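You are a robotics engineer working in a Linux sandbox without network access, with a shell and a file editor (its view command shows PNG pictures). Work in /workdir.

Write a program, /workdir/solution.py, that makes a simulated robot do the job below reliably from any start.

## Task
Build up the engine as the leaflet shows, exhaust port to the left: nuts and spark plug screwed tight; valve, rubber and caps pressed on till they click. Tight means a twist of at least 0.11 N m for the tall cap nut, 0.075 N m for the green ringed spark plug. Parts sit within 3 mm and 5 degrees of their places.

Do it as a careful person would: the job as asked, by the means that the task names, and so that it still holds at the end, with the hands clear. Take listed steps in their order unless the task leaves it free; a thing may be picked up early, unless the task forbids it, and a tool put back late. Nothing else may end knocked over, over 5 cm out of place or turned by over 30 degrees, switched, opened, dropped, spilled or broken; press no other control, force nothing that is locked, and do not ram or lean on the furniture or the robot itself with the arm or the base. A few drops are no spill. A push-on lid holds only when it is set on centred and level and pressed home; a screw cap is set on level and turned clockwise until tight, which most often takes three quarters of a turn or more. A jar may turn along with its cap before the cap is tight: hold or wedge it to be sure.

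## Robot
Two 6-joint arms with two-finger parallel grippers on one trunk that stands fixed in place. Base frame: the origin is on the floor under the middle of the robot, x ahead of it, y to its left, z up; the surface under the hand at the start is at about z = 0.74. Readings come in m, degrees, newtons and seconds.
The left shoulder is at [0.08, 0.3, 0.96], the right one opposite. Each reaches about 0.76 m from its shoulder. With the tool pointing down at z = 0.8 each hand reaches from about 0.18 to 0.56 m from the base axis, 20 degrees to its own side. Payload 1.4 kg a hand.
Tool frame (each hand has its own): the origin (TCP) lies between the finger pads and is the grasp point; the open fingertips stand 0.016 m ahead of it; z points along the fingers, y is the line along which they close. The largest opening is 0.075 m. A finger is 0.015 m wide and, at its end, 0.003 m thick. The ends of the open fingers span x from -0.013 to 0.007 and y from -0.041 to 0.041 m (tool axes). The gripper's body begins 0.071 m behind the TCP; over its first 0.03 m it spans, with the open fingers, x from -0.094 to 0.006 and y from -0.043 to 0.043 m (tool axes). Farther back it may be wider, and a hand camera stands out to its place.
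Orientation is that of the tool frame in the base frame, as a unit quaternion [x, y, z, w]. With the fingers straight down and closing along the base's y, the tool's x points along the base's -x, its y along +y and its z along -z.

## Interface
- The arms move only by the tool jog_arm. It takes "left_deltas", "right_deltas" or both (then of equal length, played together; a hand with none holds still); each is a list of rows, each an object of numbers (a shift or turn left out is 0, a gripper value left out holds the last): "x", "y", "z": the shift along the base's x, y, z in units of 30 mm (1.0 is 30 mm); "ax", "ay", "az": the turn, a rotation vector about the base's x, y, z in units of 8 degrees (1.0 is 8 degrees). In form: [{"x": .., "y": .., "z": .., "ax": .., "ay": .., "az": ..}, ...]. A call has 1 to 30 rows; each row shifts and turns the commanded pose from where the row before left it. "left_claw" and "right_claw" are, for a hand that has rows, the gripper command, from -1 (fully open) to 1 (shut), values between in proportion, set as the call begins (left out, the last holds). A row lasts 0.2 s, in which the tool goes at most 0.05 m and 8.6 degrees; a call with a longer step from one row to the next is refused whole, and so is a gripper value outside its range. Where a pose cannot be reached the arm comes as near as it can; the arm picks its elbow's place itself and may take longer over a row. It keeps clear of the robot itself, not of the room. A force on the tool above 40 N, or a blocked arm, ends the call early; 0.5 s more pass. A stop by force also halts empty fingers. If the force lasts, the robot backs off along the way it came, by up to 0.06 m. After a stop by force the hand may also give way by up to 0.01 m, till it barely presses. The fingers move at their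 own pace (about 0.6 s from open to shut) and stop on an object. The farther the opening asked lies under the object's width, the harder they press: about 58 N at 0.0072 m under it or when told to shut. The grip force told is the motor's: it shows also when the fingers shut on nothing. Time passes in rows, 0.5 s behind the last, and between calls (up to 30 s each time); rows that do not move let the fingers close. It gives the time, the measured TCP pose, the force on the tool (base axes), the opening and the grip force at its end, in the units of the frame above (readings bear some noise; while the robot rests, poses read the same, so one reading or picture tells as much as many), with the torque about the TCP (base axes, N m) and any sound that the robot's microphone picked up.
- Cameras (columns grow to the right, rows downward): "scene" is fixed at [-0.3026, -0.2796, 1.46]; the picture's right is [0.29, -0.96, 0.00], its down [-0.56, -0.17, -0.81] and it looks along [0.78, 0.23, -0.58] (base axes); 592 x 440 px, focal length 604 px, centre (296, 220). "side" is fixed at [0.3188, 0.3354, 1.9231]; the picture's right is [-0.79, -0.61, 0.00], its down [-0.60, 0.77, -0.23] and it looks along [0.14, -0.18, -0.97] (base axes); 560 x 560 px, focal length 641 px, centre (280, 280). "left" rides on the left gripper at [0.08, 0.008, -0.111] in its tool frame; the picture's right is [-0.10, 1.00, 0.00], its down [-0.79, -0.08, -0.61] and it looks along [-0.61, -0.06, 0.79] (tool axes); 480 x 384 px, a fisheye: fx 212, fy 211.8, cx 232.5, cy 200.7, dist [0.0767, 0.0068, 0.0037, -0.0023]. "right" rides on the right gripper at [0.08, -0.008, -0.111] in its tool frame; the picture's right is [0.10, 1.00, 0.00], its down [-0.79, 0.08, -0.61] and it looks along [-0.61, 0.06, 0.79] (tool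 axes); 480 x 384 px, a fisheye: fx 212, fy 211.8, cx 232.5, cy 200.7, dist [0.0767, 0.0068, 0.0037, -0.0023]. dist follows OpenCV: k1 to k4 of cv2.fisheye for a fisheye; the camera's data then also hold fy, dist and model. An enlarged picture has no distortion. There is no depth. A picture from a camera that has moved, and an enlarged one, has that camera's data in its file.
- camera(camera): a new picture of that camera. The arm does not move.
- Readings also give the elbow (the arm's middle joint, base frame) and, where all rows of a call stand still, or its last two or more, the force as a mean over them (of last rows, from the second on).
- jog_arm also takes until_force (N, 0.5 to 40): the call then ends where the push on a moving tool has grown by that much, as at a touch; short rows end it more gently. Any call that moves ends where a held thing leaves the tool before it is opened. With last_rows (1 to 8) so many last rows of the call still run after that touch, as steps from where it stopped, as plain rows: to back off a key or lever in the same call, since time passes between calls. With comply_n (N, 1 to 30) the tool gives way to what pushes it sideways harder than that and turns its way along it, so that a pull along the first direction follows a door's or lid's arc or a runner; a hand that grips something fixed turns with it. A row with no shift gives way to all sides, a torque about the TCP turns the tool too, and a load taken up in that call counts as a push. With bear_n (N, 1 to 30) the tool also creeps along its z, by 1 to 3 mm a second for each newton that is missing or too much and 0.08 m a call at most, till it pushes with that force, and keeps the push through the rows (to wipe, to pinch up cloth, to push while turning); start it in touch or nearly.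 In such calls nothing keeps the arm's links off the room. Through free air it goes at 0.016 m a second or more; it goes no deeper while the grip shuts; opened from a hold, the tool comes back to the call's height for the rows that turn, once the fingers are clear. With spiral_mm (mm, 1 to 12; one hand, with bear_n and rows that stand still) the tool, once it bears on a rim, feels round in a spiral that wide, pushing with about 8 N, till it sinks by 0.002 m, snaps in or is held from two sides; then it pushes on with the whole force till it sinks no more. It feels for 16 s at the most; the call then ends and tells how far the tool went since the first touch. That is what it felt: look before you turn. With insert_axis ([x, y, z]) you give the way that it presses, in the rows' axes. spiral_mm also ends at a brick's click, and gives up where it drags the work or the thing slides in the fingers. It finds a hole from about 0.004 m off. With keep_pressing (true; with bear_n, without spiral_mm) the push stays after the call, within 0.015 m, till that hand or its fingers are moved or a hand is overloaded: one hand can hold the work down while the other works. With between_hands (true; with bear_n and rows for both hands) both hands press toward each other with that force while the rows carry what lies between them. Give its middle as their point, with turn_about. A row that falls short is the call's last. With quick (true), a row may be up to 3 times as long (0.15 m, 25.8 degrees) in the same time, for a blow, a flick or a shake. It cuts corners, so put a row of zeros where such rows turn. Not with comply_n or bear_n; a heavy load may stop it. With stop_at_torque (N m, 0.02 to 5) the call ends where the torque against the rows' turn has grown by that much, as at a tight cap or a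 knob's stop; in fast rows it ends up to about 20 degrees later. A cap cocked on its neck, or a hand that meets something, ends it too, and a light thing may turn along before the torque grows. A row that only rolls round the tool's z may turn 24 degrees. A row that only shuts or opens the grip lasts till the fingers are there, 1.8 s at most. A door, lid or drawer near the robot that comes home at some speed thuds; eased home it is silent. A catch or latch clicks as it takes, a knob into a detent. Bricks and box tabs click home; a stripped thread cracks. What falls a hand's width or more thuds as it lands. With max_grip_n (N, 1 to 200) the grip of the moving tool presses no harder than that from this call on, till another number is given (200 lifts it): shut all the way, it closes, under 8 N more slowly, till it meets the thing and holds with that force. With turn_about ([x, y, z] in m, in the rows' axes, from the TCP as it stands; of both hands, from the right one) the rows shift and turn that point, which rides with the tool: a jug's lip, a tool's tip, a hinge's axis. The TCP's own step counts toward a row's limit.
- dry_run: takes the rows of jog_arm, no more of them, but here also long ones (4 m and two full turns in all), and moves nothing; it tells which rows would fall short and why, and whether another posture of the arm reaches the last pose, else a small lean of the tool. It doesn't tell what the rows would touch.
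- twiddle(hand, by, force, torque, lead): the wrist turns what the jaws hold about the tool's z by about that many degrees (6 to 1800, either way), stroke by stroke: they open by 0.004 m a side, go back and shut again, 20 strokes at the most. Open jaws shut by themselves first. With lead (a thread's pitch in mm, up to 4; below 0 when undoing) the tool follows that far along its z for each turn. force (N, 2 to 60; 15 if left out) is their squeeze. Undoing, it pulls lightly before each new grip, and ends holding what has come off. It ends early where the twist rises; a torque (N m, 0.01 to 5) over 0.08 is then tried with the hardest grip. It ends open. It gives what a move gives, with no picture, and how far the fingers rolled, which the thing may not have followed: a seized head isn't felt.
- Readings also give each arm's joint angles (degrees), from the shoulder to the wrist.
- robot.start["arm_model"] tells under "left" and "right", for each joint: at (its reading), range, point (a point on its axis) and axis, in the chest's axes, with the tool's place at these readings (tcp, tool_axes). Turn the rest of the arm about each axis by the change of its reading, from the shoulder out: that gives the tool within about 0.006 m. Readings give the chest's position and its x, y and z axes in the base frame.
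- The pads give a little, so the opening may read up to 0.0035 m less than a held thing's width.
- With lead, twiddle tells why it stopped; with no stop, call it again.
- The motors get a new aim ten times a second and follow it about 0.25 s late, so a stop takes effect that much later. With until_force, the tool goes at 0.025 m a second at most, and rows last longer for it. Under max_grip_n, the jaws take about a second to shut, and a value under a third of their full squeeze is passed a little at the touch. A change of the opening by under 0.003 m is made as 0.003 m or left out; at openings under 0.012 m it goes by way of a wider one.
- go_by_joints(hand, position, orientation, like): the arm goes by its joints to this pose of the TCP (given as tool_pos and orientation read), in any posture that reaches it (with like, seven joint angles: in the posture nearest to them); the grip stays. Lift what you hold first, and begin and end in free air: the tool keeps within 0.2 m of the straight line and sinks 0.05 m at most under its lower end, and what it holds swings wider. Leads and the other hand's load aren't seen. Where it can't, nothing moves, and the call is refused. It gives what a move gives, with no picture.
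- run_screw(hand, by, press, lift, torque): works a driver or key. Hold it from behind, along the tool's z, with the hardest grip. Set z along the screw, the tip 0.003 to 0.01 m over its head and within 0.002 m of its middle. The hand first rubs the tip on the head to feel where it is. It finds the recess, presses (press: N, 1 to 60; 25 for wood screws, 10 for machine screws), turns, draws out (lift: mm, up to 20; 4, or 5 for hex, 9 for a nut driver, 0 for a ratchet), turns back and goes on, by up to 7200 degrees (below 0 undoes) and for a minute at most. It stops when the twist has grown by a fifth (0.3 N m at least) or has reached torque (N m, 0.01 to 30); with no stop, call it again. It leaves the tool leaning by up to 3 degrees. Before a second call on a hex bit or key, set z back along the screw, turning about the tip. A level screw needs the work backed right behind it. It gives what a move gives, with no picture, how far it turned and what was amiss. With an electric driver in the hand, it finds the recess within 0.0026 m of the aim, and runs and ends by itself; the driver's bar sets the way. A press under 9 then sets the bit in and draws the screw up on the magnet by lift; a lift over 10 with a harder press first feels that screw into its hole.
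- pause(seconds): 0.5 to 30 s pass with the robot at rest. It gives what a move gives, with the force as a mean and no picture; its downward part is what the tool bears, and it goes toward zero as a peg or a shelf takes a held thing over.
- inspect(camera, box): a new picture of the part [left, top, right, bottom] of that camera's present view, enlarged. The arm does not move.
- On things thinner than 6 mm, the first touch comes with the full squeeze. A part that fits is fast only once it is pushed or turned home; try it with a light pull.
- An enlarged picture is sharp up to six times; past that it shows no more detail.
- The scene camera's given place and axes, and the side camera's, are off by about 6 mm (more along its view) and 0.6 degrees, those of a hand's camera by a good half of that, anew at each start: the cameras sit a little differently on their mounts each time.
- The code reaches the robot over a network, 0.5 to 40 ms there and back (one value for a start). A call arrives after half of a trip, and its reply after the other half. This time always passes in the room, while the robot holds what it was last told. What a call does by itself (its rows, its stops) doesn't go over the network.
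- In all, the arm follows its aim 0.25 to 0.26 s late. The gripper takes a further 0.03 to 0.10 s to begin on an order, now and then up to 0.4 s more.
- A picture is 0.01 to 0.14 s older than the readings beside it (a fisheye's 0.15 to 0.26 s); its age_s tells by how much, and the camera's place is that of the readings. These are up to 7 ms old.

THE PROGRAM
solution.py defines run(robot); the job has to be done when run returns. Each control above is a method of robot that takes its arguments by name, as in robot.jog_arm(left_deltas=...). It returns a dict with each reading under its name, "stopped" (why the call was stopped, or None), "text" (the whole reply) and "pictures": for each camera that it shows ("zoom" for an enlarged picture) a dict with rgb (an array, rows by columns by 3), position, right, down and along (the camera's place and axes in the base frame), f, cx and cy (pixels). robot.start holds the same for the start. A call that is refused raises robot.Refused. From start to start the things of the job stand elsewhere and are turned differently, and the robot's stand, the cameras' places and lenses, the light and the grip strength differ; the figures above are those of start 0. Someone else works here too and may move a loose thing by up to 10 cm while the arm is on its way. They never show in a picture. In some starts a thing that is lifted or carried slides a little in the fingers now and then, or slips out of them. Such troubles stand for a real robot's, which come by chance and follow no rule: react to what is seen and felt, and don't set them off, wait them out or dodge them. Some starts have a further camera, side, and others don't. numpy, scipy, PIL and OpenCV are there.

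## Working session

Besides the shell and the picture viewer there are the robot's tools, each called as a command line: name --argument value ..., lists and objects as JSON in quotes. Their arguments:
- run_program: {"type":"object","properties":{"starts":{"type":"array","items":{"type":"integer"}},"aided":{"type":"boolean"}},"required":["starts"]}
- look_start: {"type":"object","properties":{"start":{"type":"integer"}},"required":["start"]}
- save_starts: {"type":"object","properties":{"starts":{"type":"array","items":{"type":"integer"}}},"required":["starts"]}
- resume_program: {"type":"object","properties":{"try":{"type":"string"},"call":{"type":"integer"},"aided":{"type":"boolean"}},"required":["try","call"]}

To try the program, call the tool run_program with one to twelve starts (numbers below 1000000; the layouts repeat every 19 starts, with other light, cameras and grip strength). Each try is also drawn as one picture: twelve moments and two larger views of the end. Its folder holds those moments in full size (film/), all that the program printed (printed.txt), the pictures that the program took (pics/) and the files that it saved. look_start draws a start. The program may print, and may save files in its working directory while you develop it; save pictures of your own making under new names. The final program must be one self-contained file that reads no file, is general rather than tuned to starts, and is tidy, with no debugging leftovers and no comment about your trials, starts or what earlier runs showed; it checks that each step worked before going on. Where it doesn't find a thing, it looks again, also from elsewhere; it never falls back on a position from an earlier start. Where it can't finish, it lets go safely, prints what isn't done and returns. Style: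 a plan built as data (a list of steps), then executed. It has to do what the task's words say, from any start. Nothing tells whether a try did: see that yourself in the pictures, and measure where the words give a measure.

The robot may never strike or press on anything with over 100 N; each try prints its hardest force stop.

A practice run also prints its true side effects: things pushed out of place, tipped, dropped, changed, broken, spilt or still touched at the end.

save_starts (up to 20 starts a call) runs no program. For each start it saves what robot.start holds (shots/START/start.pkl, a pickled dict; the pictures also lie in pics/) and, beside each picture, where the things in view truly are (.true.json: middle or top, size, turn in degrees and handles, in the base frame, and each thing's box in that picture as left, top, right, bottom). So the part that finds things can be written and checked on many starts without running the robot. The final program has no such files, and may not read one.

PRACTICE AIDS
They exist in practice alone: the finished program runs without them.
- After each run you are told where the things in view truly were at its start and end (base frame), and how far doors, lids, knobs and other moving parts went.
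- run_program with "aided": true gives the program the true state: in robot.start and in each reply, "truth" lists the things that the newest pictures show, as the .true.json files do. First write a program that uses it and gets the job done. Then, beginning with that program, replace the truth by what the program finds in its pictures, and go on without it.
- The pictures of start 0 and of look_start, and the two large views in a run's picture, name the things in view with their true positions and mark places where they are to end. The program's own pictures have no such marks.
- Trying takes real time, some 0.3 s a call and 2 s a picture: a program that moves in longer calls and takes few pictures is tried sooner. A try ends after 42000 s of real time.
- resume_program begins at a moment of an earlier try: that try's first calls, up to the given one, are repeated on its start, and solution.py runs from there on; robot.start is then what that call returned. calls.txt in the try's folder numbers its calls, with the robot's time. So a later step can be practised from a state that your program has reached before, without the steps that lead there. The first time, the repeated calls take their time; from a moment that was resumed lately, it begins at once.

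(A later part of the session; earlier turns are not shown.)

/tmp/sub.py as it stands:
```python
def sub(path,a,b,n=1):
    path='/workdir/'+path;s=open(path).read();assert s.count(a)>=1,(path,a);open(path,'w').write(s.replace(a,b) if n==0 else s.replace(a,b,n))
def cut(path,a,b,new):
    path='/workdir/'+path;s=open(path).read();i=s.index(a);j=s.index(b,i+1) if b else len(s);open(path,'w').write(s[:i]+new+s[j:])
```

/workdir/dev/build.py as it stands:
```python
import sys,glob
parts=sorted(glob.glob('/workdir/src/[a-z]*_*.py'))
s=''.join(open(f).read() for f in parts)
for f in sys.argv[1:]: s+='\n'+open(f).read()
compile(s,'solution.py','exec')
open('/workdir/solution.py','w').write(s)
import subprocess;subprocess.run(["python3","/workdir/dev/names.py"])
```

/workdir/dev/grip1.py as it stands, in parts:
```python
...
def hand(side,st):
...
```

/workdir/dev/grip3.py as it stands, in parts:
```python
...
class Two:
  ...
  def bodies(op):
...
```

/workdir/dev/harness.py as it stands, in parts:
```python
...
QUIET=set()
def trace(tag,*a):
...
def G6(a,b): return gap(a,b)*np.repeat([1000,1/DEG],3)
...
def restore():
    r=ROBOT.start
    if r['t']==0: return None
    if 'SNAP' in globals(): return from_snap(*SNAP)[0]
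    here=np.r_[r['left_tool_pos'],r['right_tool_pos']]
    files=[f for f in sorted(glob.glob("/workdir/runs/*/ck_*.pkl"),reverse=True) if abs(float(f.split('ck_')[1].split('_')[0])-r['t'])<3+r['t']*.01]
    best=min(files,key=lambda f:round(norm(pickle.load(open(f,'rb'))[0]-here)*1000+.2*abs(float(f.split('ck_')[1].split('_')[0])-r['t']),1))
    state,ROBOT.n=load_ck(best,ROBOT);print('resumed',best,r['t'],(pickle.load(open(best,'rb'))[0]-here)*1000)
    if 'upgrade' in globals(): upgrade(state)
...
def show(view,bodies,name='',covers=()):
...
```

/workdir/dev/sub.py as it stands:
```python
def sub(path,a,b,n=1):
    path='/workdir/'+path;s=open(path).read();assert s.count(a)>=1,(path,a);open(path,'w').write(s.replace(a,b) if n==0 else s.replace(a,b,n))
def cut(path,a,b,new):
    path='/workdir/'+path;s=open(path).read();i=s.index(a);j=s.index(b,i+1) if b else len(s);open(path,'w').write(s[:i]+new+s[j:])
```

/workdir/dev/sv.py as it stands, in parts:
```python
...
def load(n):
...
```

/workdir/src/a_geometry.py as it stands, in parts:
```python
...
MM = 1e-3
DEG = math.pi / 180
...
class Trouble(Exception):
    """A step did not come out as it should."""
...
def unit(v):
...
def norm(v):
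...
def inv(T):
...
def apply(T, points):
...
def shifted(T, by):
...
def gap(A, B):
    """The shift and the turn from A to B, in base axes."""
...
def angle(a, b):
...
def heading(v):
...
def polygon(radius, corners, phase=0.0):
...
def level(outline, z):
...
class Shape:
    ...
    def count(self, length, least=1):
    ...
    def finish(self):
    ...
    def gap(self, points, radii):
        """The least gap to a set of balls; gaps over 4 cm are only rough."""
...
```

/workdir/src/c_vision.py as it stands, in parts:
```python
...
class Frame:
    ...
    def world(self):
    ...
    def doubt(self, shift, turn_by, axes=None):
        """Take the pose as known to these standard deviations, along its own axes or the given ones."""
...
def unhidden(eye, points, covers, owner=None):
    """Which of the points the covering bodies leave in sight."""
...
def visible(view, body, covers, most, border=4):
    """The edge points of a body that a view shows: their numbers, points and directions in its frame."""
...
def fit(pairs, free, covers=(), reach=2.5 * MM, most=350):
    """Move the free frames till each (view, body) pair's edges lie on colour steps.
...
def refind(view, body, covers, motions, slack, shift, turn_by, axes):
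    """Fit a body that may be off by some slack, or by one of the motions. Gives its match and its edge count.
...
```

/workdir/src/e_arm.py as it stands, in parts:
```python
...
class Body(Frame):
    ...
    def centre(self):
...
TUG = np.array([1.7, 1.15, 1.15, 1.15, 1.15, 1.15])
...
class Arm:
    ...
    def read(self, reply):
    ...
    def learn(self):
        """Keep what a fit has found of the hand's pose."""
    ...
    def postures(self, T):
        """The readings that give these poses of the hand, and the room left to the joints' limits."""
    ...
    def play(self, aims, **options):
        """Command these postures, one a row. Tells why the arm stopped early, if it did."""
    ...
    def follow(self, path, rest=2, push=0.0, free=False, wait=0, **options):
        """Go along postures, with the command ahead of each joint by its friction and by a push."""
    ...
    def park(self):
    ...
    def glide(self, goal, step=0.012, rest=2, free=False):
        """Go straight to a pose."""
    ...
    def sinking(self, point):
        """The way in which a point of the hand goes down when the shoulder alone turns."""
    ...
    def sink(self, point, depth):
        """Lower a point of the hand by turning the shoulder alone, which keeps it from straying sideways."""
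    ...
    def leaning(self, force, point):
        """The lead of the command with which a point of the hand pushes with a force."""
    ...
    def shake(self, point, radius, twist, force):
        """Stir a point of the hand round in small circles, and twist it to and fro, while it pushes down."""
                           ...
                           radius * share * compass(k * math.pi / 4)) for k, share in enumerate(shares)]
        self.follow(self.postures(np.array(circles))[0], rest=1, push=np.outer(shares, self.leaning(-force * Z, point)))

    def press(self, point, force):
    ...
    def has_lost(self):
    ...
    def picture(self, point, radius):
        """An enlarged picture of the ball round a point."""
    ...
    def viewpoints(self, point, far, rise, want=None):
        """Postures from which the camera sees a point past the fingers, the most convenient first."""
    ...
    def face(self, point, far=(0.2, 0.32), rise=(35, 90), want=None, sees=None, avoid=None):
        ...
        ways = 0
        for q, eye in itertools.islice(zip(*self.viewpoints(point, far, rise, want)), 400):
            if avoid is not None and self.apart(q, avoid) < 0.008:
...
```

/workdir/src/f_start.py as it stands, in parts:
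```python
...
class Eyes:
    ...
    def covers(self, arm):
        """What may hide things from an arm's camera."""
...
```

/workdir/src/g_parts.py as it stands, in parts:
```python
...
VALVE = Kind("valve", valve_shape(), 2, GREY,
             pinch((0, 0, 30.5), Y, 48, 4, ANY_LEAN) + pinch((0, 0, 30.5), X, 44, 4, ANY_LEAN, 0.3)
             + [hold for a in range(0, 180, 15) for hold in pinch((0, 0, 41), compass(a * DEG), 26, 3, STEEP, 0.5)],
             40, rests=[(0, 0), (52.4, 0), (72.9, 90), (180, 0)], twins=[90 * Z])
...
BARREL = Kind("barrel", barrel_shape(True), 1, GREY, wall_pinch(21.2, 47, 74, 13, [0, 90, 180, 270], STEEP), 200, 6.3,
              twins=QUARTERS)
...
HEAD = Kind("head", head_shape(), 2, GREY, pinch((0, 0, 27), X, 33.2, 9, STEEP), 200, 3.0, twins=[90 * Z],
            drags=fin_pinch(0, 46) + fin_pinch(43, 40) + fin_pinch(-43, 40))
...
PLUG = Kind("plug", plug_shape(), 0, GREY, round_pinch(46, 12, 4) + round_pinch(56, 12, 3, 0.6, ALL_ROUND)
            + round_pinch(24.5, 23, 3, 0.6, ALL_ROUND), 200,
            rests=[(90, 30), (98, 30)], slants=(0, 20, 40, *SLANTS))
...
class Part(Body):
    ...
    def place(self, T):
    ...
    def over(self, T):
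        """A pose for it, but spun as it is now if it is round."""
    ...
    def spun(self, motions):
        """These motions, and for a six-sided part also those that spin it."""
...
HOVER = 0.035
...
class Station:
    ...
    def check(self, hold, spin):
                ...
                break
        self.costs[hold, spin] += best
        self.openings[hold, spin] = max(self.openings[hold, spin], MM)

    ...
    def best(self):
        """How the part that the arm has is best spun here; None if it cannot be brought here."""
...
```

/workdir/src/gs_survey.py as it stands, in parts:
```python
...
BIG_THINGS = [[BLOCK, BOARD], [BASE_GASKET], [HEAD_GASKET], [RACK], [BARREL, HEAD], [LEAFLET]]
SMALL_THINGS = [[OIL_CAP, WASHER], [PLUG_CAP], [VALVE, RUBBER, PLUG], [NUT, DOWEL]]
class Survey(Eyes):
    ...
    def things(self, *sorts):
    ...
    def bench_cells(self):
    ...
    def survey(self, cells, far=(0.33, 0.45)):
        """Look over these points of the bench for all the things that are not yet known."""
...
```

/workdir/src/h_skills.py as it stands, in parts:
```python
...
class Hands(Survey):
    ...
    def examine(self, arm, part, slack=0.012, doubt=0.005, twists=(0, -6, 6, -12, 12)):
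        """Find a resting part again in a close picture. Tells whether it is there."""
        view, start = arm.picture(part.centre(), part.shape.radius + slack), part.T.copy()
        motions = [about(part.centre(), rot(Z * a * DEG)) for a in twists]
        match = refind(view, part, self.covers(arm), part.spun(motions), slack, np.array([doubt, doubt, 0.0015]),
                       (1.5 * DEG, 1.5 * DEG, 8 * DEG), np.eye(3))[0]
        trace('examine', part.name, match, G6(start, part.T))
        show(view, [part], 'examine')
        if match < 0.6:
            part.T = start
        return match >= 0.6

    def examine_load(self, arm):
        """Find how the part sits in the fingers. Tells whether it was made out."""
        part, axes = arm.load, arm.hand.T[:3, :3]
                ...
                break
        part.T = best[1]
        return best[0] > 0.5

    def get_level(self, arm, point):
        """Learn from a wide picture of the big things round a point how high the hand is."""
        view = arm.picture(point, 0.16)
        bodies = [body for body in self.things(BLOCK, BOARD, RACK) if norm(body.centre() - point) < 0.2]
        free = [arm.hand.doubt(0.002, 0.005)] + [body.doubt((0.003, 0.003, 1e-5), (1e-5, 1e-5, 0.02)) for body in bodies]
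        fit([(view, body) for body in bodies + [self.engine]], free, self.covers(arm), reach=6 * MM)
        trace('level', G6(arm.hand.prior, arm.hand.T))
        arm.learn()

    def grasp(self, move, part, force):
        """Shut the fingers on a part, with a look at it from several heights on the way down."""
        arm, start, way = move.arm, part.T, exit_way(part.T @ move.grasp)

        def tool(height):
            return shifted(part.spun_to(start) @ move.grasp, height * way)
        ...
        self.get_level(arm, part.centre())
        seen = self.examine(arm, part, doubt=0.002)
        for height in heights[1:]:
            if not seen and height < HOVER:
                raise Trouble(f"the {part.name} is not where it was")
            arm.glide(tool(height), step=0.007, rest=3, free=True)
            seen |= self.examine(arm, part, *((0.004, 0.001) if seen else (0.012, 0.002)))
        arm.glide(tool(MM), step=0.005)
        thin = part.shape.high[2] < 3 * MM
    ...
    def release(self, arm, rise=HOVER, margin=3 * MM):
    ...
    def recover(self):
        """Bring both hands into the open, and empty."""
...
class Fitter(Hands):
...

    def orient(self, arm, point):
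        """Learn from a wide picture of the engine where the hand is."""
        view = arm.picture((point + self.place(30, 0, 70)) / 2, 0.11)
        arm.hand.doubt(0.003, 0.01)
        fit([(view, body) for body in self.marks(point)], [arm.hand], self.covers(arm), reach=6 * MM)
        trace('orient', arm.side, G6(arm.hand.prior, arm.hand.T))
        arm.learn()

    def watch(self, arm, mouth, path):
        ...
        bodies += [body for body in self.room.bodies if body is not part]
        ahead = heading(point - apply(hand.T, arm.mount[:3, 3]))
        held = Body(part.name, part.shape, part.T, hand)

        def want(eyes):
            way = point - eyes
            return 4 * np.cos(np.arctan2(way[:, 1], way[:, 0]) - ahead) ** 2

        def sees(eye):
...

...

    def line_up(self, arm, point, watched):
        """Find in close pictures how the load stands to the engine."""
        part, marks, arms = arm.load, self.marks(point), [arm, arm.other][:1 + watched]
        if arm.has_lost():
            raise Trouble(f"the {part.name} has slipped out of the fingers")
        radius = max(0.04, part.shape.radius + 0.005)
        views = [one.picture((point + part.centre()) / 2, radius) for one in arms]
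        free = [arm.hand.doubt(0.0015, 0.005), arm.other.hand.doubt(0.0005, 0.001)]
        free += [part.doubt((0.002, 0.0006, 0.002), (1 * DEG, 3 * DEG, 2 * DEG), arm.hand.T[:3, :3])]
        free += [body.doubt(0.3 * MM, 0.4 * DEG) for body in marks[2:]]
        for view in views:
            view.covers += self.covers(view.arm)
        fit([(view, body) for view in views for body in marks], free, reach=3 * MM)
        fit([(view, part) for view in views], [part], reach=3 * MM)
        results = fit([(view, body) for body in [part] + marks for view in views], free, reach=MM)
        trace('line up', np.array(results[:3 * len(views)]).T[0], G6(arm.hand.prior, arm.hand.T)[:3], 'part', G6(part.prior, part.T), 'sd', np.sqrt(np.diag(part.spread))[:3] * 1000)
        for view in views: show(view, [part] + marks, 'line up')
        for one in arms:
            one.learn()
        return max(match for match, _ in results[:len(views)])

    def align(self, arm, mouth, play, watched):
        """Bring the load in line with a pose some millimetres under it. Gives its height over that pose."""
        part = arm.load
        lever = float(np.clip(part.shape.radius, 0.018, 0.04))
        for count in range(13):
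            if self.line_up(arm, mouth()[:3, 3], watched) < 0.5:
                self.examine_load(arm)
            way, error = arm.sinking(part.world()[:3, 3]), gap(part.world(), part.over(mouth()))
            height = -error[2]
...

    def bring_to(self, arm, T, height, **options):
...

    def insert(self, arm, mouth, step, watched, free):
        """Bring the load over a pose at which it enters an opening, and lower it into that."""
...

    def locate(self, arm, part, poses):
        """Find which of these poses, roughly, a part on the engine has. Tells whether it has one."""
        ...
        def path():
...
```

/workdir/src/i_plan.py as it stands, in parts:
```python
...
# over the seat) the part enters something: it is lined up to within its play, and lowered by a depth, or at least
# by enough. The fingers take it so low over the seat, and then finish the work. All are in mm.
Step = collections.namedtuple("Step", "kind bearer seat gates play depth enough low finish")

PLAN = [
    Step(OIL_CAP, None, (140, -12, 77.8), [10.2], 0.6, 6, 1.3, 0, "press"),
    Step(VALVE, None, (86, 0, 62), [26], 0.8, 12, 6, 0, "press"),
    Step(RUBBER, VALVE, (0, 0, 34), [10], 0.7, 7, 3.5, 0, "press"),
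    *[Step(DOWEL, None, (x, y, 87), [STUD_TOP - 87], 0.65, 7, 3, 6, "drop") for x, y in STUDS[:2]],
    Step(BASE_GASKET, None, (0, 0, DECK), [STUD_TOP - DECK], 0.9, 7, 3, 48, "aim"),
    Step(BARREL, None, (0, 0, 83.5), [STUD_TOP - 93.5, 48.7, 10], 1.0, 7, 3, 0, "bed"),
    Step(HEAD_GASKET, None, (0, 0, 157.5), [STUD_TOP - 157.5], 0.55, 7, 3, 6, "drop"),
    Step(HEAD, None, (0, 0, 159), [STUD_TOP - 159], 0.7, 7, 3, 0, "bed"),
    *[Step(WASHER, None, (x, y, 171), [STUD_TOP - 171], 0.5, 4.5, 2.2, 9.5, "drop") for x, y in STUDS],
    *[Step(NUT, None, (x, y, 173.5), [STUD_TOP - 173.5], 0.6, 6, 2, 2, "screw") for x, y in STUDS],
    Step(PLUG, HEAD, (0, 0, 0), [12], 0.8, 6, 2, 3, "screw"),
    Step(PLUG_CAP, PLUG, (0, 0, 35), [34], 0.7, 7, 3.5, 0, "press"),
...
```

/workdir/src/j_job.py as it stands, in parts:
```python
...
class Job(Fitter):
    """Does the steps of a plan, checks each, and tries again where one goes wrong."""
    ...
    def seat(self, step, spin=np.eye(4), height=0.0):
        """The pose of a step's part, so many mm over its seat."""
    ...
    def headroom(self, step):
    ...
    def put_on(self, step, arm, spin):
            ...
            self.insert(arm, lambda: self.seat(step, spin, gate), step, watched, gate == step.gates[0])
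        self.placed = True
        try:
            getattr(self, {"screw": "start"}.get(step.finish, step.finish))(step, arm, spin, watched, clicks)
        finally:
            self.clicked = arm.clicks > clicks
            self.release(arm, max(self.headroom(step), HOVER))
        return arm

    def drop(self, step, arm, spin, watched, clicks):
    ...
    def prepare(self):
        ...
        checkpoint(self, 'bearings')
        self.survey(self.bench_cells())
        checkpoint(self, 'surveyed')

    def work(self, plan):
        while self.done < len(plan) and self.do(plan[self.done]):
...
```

```bash
cd /workdir/dev; cat > /tmp/e2.py <<'E'
import sys;sys.path.insert(0,'/workdir/dev')
from sub import *
H='src/h_skills.py'
sub(H,'''        """Find a resting part again in a close picture. Tells whether it is there."""''','''        """Find a resting part again in a close picture. Gives its match, or None if other things hide it."""''')
sub(H,'''        match = refind(view, part, self.covers(arm), part.spun(motions), slack, np.array([doubt, doubt, 0.0015]),
                       (1.5 * DEG, 1.5 * DEG, 8 * DEG), np.eye(3))[0]
        trace('examine', part.name, match, G6(start, part.T))
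        show(view, [part], 'examine')
        if match < 0.6:
            part.T = start
        return match >= 0.6
''','''        if len(visible(view, part, self.covers(arm), 999)[0]) < 0.25 * len(visible(view, part, [], 999)[0]) + 10:
            return None
        match = refind(view, part, self.covers(arm), part.spun(motions), slack, np.array([doubt, doubt, 0.0015]),
                       (1.5 * DEG, 1.5 * DEG, 8 * DEG), np.eye(3))[0]
        trace('examine', part.name, match, G6(start, part.T))
        show(view, [part], 'examine')
        if match < 0.6:
            part.T = start
        return match
''')
sub(H,'''        seen = self.examine(arm, part, doubt=0.002)
        for height in heights[1:]:
            if not seen and height < HOVER:
                raise Trouble(f"the {part.name} is not where it was")
            arm.glide(tool(height), step=0.007, rest=3, free=True)
            seen |= self.examine(arm, part, *((0.004, 0.001) if seen else (0.012, 0.002)))
''','''        seen = False
        for height in heights:
            if height < heights[0]:
                arm.glide(tool(height), step=0.007, rest=3, free=True)
            match = self.examine(arm, part, *((0.004, 0.001) if seen else (0.012, 0.002)))
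            if match is not None and match < 0.6 and seen:
                match = self.examine(arm, part, 0.012, 0.002)
            if match is not None and match < (0.42 if seen else 0.6) and height <= HOVER:
                raise Trouble(f"the {part.name} is not where it was")
            seen |= match is not None and match >= 0.6
''')
sub(H,'''        ahead = heading(point - apply(hand.T, arm.mount[:3, 3]))
''','''        ahead = unit(point - apply(hand.T, arm.mount[:3, 3]))
''')
sub(H,'''            way = point - eyes
            return 4 * np.cos(np.arctan2(way[:, 1], way[:, 0]) - ahead) ** 2
''','''            return 6 * (unit(point - eyes) @ ahead) ** 2
''')
sub('src/e_arm.py','''itertools.islice(zip(*self.viewpoints(point, far, rise, want)), 400)''','''zip(*self.viewpoints(point, far, rise, want))''')
cut(H,'''    def line_up(self''','''    def align(self''','''    def line_up(self, arm, point, watched):
        """Find how the load stands to the engine, from a wide picture and close ones. Gives the load's match."""
        part, marks, arms = arm.load, self.marks(point), [arm, arm.other][:1 + watched]
        if arm.has_lost():
            raise Trouble(f"the {part.name} has slipped out of the fingers")
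        wide = self.wide_view(arm, point)
        views = [one.picture((point + part.centre()) / 2, max(0.04, part.shape.radius + 0.005)) for one in arms]
        free = [arm.hand.doubt(0.002, 0.007), arm.other.hand.doubt(0.0005, 0.001)]
        free += [part.doubt((0.002, 0.0006, 0.002), (1 * DEG, 3 * DEG, 2 * DEG), arm.hand.T[:3, :3])]
        free += [body.doubt(0.3 * MM, 0.4 * DEG) for body in marks[2:]]
        for view in views:
            view.covers += self.covers(view.arm)
        overall = [(wide, body) for body in marks]
        fit(overall, [arm.hand], reach=6 * MM)
        fit([(view, body) for view in views for body in marks] + overall, free, reach=1.5 * MM)
        fit([(view, part) for view in views], [part], reach=3 * MM)
        results = fit([(view, body) for body in [part] + marks for view in views] + overall, free, reach=MM)
        trace('line up', np.array(results[:3 * len(views)]).T[0], G6(arm.hand.prior, arm.hand.T)[:3], 'part', G6(part.prior, part.T), 'sd', np.sqrt(np.diag(part.spread))[:3] * 1000)
        for view in views: show(view, [part] + marks, 'line up')
        arm.learn()
        arm.other.hand.T = arm.other.hand.prior
        return min(match for match, edges in results[:len(views)] + [(1, 99)] if edges > 20)

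''')
sub(H,'''    def orient(self, arm, point):
        """Learn from a wide picture of the engine where the hand is."""
        view = arm.picture((point + self.place(30, 0, 70)) / 2, 0.11)
        arm.hand.doubt(0.003, 0.01)
        fit([(view, body) for body in self.marks(point)], [arm.hand], self.covers(arm), reach=6 * MM)
''','''    def wide_view(self, arm, point):
        """A picture of a point and of much of the engine."""
        view = arm.picture((point + self.place(30, 0, 70)) / 2, 0.11)
        view.covers += self.covers(arm)
        return view

    def orient(self, arm, point):
        """Learn from a wide picture of the engine where the hand is."""
        view = self.wide_view(arm, point)
        fit([(view, body) for body in self.marks(point)], [arm.hand.doubt(0.003, 0.01)], reach=6 * MM)
''')
sub(H,'''            if self.line_up(arm, mouth()[:3, 3], watched) < 0.5:
                self.examine_load(arm)
''','''            if self.line_up(arm, mouth()[:3, 3], watched) < 0.5:
                self.examine_load(arm, watched)
''')
sub(H,'''    def examine_load(self, arm):
        """Find how the part sits in the fingers. Tells whether it was made out."""''','''    def examine_load(self, arm, watched=False):
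        """Find how the part sits in the fingers. Tells whether it was made out."""''')
sub(H,'''        part.T = best[1]
        return best[0] > 0.5
''','''        part.T = best[1]
        if watched:
            self.triangulate(arm)
        return best[0] > 0.5

    def triangulate(self, arm):
        """Find with the other arm's camera how far the load is from its own hand's camera."""
        part, view = arm.load, arm.other.picture(arm.load.centre(), arm.load.shape.radius + 0.015)
        sight, start, results = unit(part.centre() - apply(arm.hand.T, arm.mount[:3, 3])), part.world(), []
        for far in (0, -2, 2, -4, 4, -6, 6, -8, 8):
            part.place(shifted(start, far * MM * sight))
            match, edges = fit([(view, part)], [part.doubt(0.7 * MM, 0.5 * DEG)], self.covers(arm.other), MM)[0]
            results.append((match * min(edges / 25, 1) - 0.01 * abs(far), part.world()))
        match, T = max(results, key=lambda result: result[0])
        trace('triangulate', np.array([m for m, _ in results]))
        part.place(T if match > 0.6 else start)
''')
cut(H,'''    def insert(self''','''    def locate(self''','''    def depth_in(self, arm, mouth, watched):
        """How deep the load is in an opening; below zero if it is not in line with it."""
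        if self.line_up(arm, mouth()[:3, 3], watched) < 0.5:
            self.examine_load(arm, watched)
        error = gap(arm.load.over(mouth()), arm.load.world())
        way = arm.sinking(arm.load.world()[:3, 3])
        trace('lowered', error * np.repeat([1000, 1 / DEG], 3))
        astray = min(norm(error[:2]), norm(error[:2] - way[:2] * error[2] / way[2]))
        return max(-error[2], 0) if astray < 2.5 * MM else -astray

    def insert(self, arm, mouth, step, watched, free):
        """Bring the load over a pose at which it enters an opening, and lower it into that."""
        part = arm.load
        for _ in range(4):
            self.orient(arm, mouth()[:3, 3])
            if free:
                self.examine_load(arm)
            self.bring_to(arm, mouth(), 7.5 * MM, free=free)
            height = self.align(arm, mouth, step.play * MM, watched)
            arm.sink(part.world()[:3, 3], height + step.depth * MM)
            depth = self.depth_in(arm, mouth, watched)
            if 0 <= depth < step.enough * MM:
                arm.shake(part.world()[:3, 3], 1.3 * MM, 0, step.push)
                depth = self.depth_in(arm, mouth, watched)
            if depth >= step.enough * MM:
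                return
            self.bring_to(arm, mouth(), 12 * MM)
        raise Trouble(f"the {part.name} does not go on")

''')
sub('src/e_arm.py','''        self.follow(self.postures(np.array(circles))[0], rest=1, push=np.outer(shares, self.leaning(-force * Z, point)))
''','''        push = np.outer(np.maximum.accumulate(shares), self.leaning(-force * Z, point))
        self.follow(self.postures(np.array(circles))[0], rest=1, push=push)
        trace('  shake', force, G6(circles[-1], self.hand.T))
        self.play([self.q])
''')
# visibility of the part from the hand
sub('src/g_parts.py','''        self.costs[hold, spin] += best
''','''        if self.taking and best < np.inf:
            eye = apply(shifted(T, self.rise[hold, spin]), self.arm.mount[:3, 3])
            ring = apply(self.T, self.kind.shape.middle) + level(polygon(0.5 * self.kind.shape.radius, 5), 0)
            best += 1.5 * np.mean(~unhidden(eye, ring, [body for body in self.arm.room.bodies if body is not self.part]))
        self.costs[hold, spin] += best
''')
P='src/i_plan.py'
s=open('/workdir/'+P).read()
import re
for a,b in [('0.6, 6, 1.3, 0,','0.6, 6, 1.3, 6, 0,'),('0.8, 12, 6, 0,','0.8, 12, 6, 4, 0,'),('0.7, 7, 3.5, 0, "press"),\n    *','0.7, 7, 3.5, 9, 0, "press"),\n    *'),('0.65, 7, 3, 6,','0.65, 7, 3, 3, 6,'),
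  ('0.9, 7, 3, 48,','0.9, 7, 3, 2, 48,'),('1.0, 7, 3, 0,','1.0, 7, 3, 4, 0,'),('0.55, 7, 3, 6,','0.55, 7, 3, 2, 6,'),('0.7, 7, 3, 0,','0.7, 7, 3, 4, 0,'),('0.5, 4.5, 2.2, 9.5,','0.5, 4.5, 2.2, 3, 9.5,'),
  ('0.6, 6, 2, 2,','0.6, 6, 2, 3, 2,'),('0.8, 6, 2, 3,','0.8, 6, 2, 3, 3,'),('0.7, 7, 3.5, 0, "press"),\n]','0.7, 7, 3.5, 7, 0, "press"),\n]'),('enough low finish','enough push low finish'),
  ('''# by enough. The fingers take it so low over the seat, and then finish the work. All are in mm.''','''# by enough; where it sticks, it is stirred under a push. The fingers take it so low over the seat, and then
# finish the work. Lengths are in mm, the push is in N.''')]:
    assert s.count(a)==1,a
    s=s.replace(a,b)
open('/workdir/'+P,'w').write(s)
J='src/j_job.py'
sub(J,'''        self.placed = True
        try:
            getattr(self, {"screw": "start"}.get(step.finish, step.finish))(step, arm, spin, watched, clicks)
        finally:
            self.clicked = arm.clicks > clicks
            self.release(arm, max(self.headroom(step), HOVER))
        return arm
''','''        finish = {"drop": self.drop, "aim": self.aim, "bed": self.bed, "press": self.press, "screw": self.start}
        try:
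            finish[step.finish](step, arm, spin, watched, clicks)
        except Trouble as trouble:
            print(f"{part.name}: {trouble}")
        self.clicked = arm.clicks > clicks
        if step.finish == "press" and not self.clicked:
            if self.depth_in(arm, lambda: self.seat(step, spin, gate), watched) < step.enough * MM:
                raise Trouble(f"the {part.name} has not gone in")
        self.placed = True
        self.release(arm, max(self.headroom(step), HOVER))
        return arm
''')
E
python3 /tmp/e2.py; cat > main.py <<'E'
def upgrade(e):
    for a in e.arms:
        if not hasattr(a,'tugged'): a.tugged=np.zeros(6);a.boost=TUG
def script(robot,e):
    global STATE
    QUIET.update(['cand','found','mount'])
    if e is None:
        e=STATE=Job(robot);e.prepare()
        print('found',[(b.name,(apply(inv(e.engine.T),b.centre())*1000).round().tolist(),round(angle(b.T[:3,2],Z)/DEG),round(float(b.merit),2)) for b in e.room.bodies[1:]])
    failed=[]
    while e.done<min(len(PLAN),LAST):
        e.work(PLAN[:LAST])
        if e.done<min(len(PLAN),LAST):
            kind=PLAN[e.done].kind;failed.append((e.done,kind.name));print('FAILED',failed)
            if kind in (BARREL,HEAD,PLUG) or len(failed)>3: break
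            e.done+=1+(kind is VALVE)
    e.recover()
    for a in e.arms: a.park()
    print('END',e.done,failed)
LAST=99
ATTEMPTS=3
E
python3 build.py harness.py main.py; grep -n "examine(" ../src/*.py | cut -c1-150
```

```text
undefined SNAP in restore
unused __getattr__
unused pack
../src/h_skills.py:20:    def examine(self, arm, part, slack=0.012, doubt=0.005, twists=(0, -6, 6, -12, 12)):
../src/h_skills.py:96:            match = self.examine(arm, part, *((0.004, 0.001) if seen else (0.012, 0.002)))
../src/h_skills.py:98:                match = self.examine(arm, part, 0.012, 0.002)
../src/h_skills.py:129:        self.examine(arm, part, 0.02, twists=range(-36, 37, 6))
```

```bash
cd /workdir/dev; cat > /tmp/e3.py <<'E'
import sys;sys.path.insert(0,'/workdir/dev')
from sub import *
sub('src/j_job.py','''        self.survey(self.bench_cells())
''','''        self.survey(self.bench_cells())
        if any(len(self.things(sort)) < sort.count for group in BIG_THINGS + SMALL_THINGS for sort in group):
            self.survey(self.bench_cells(), (0.26, 0.36))
''')
E
python3 /tmp/e3.py; python3 build.py harness.py main.py; rm -rf ../runs/06[0-3]_*/pics
```

```text
undefined SNAP in restore
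unused __getattr__
unused pack
```

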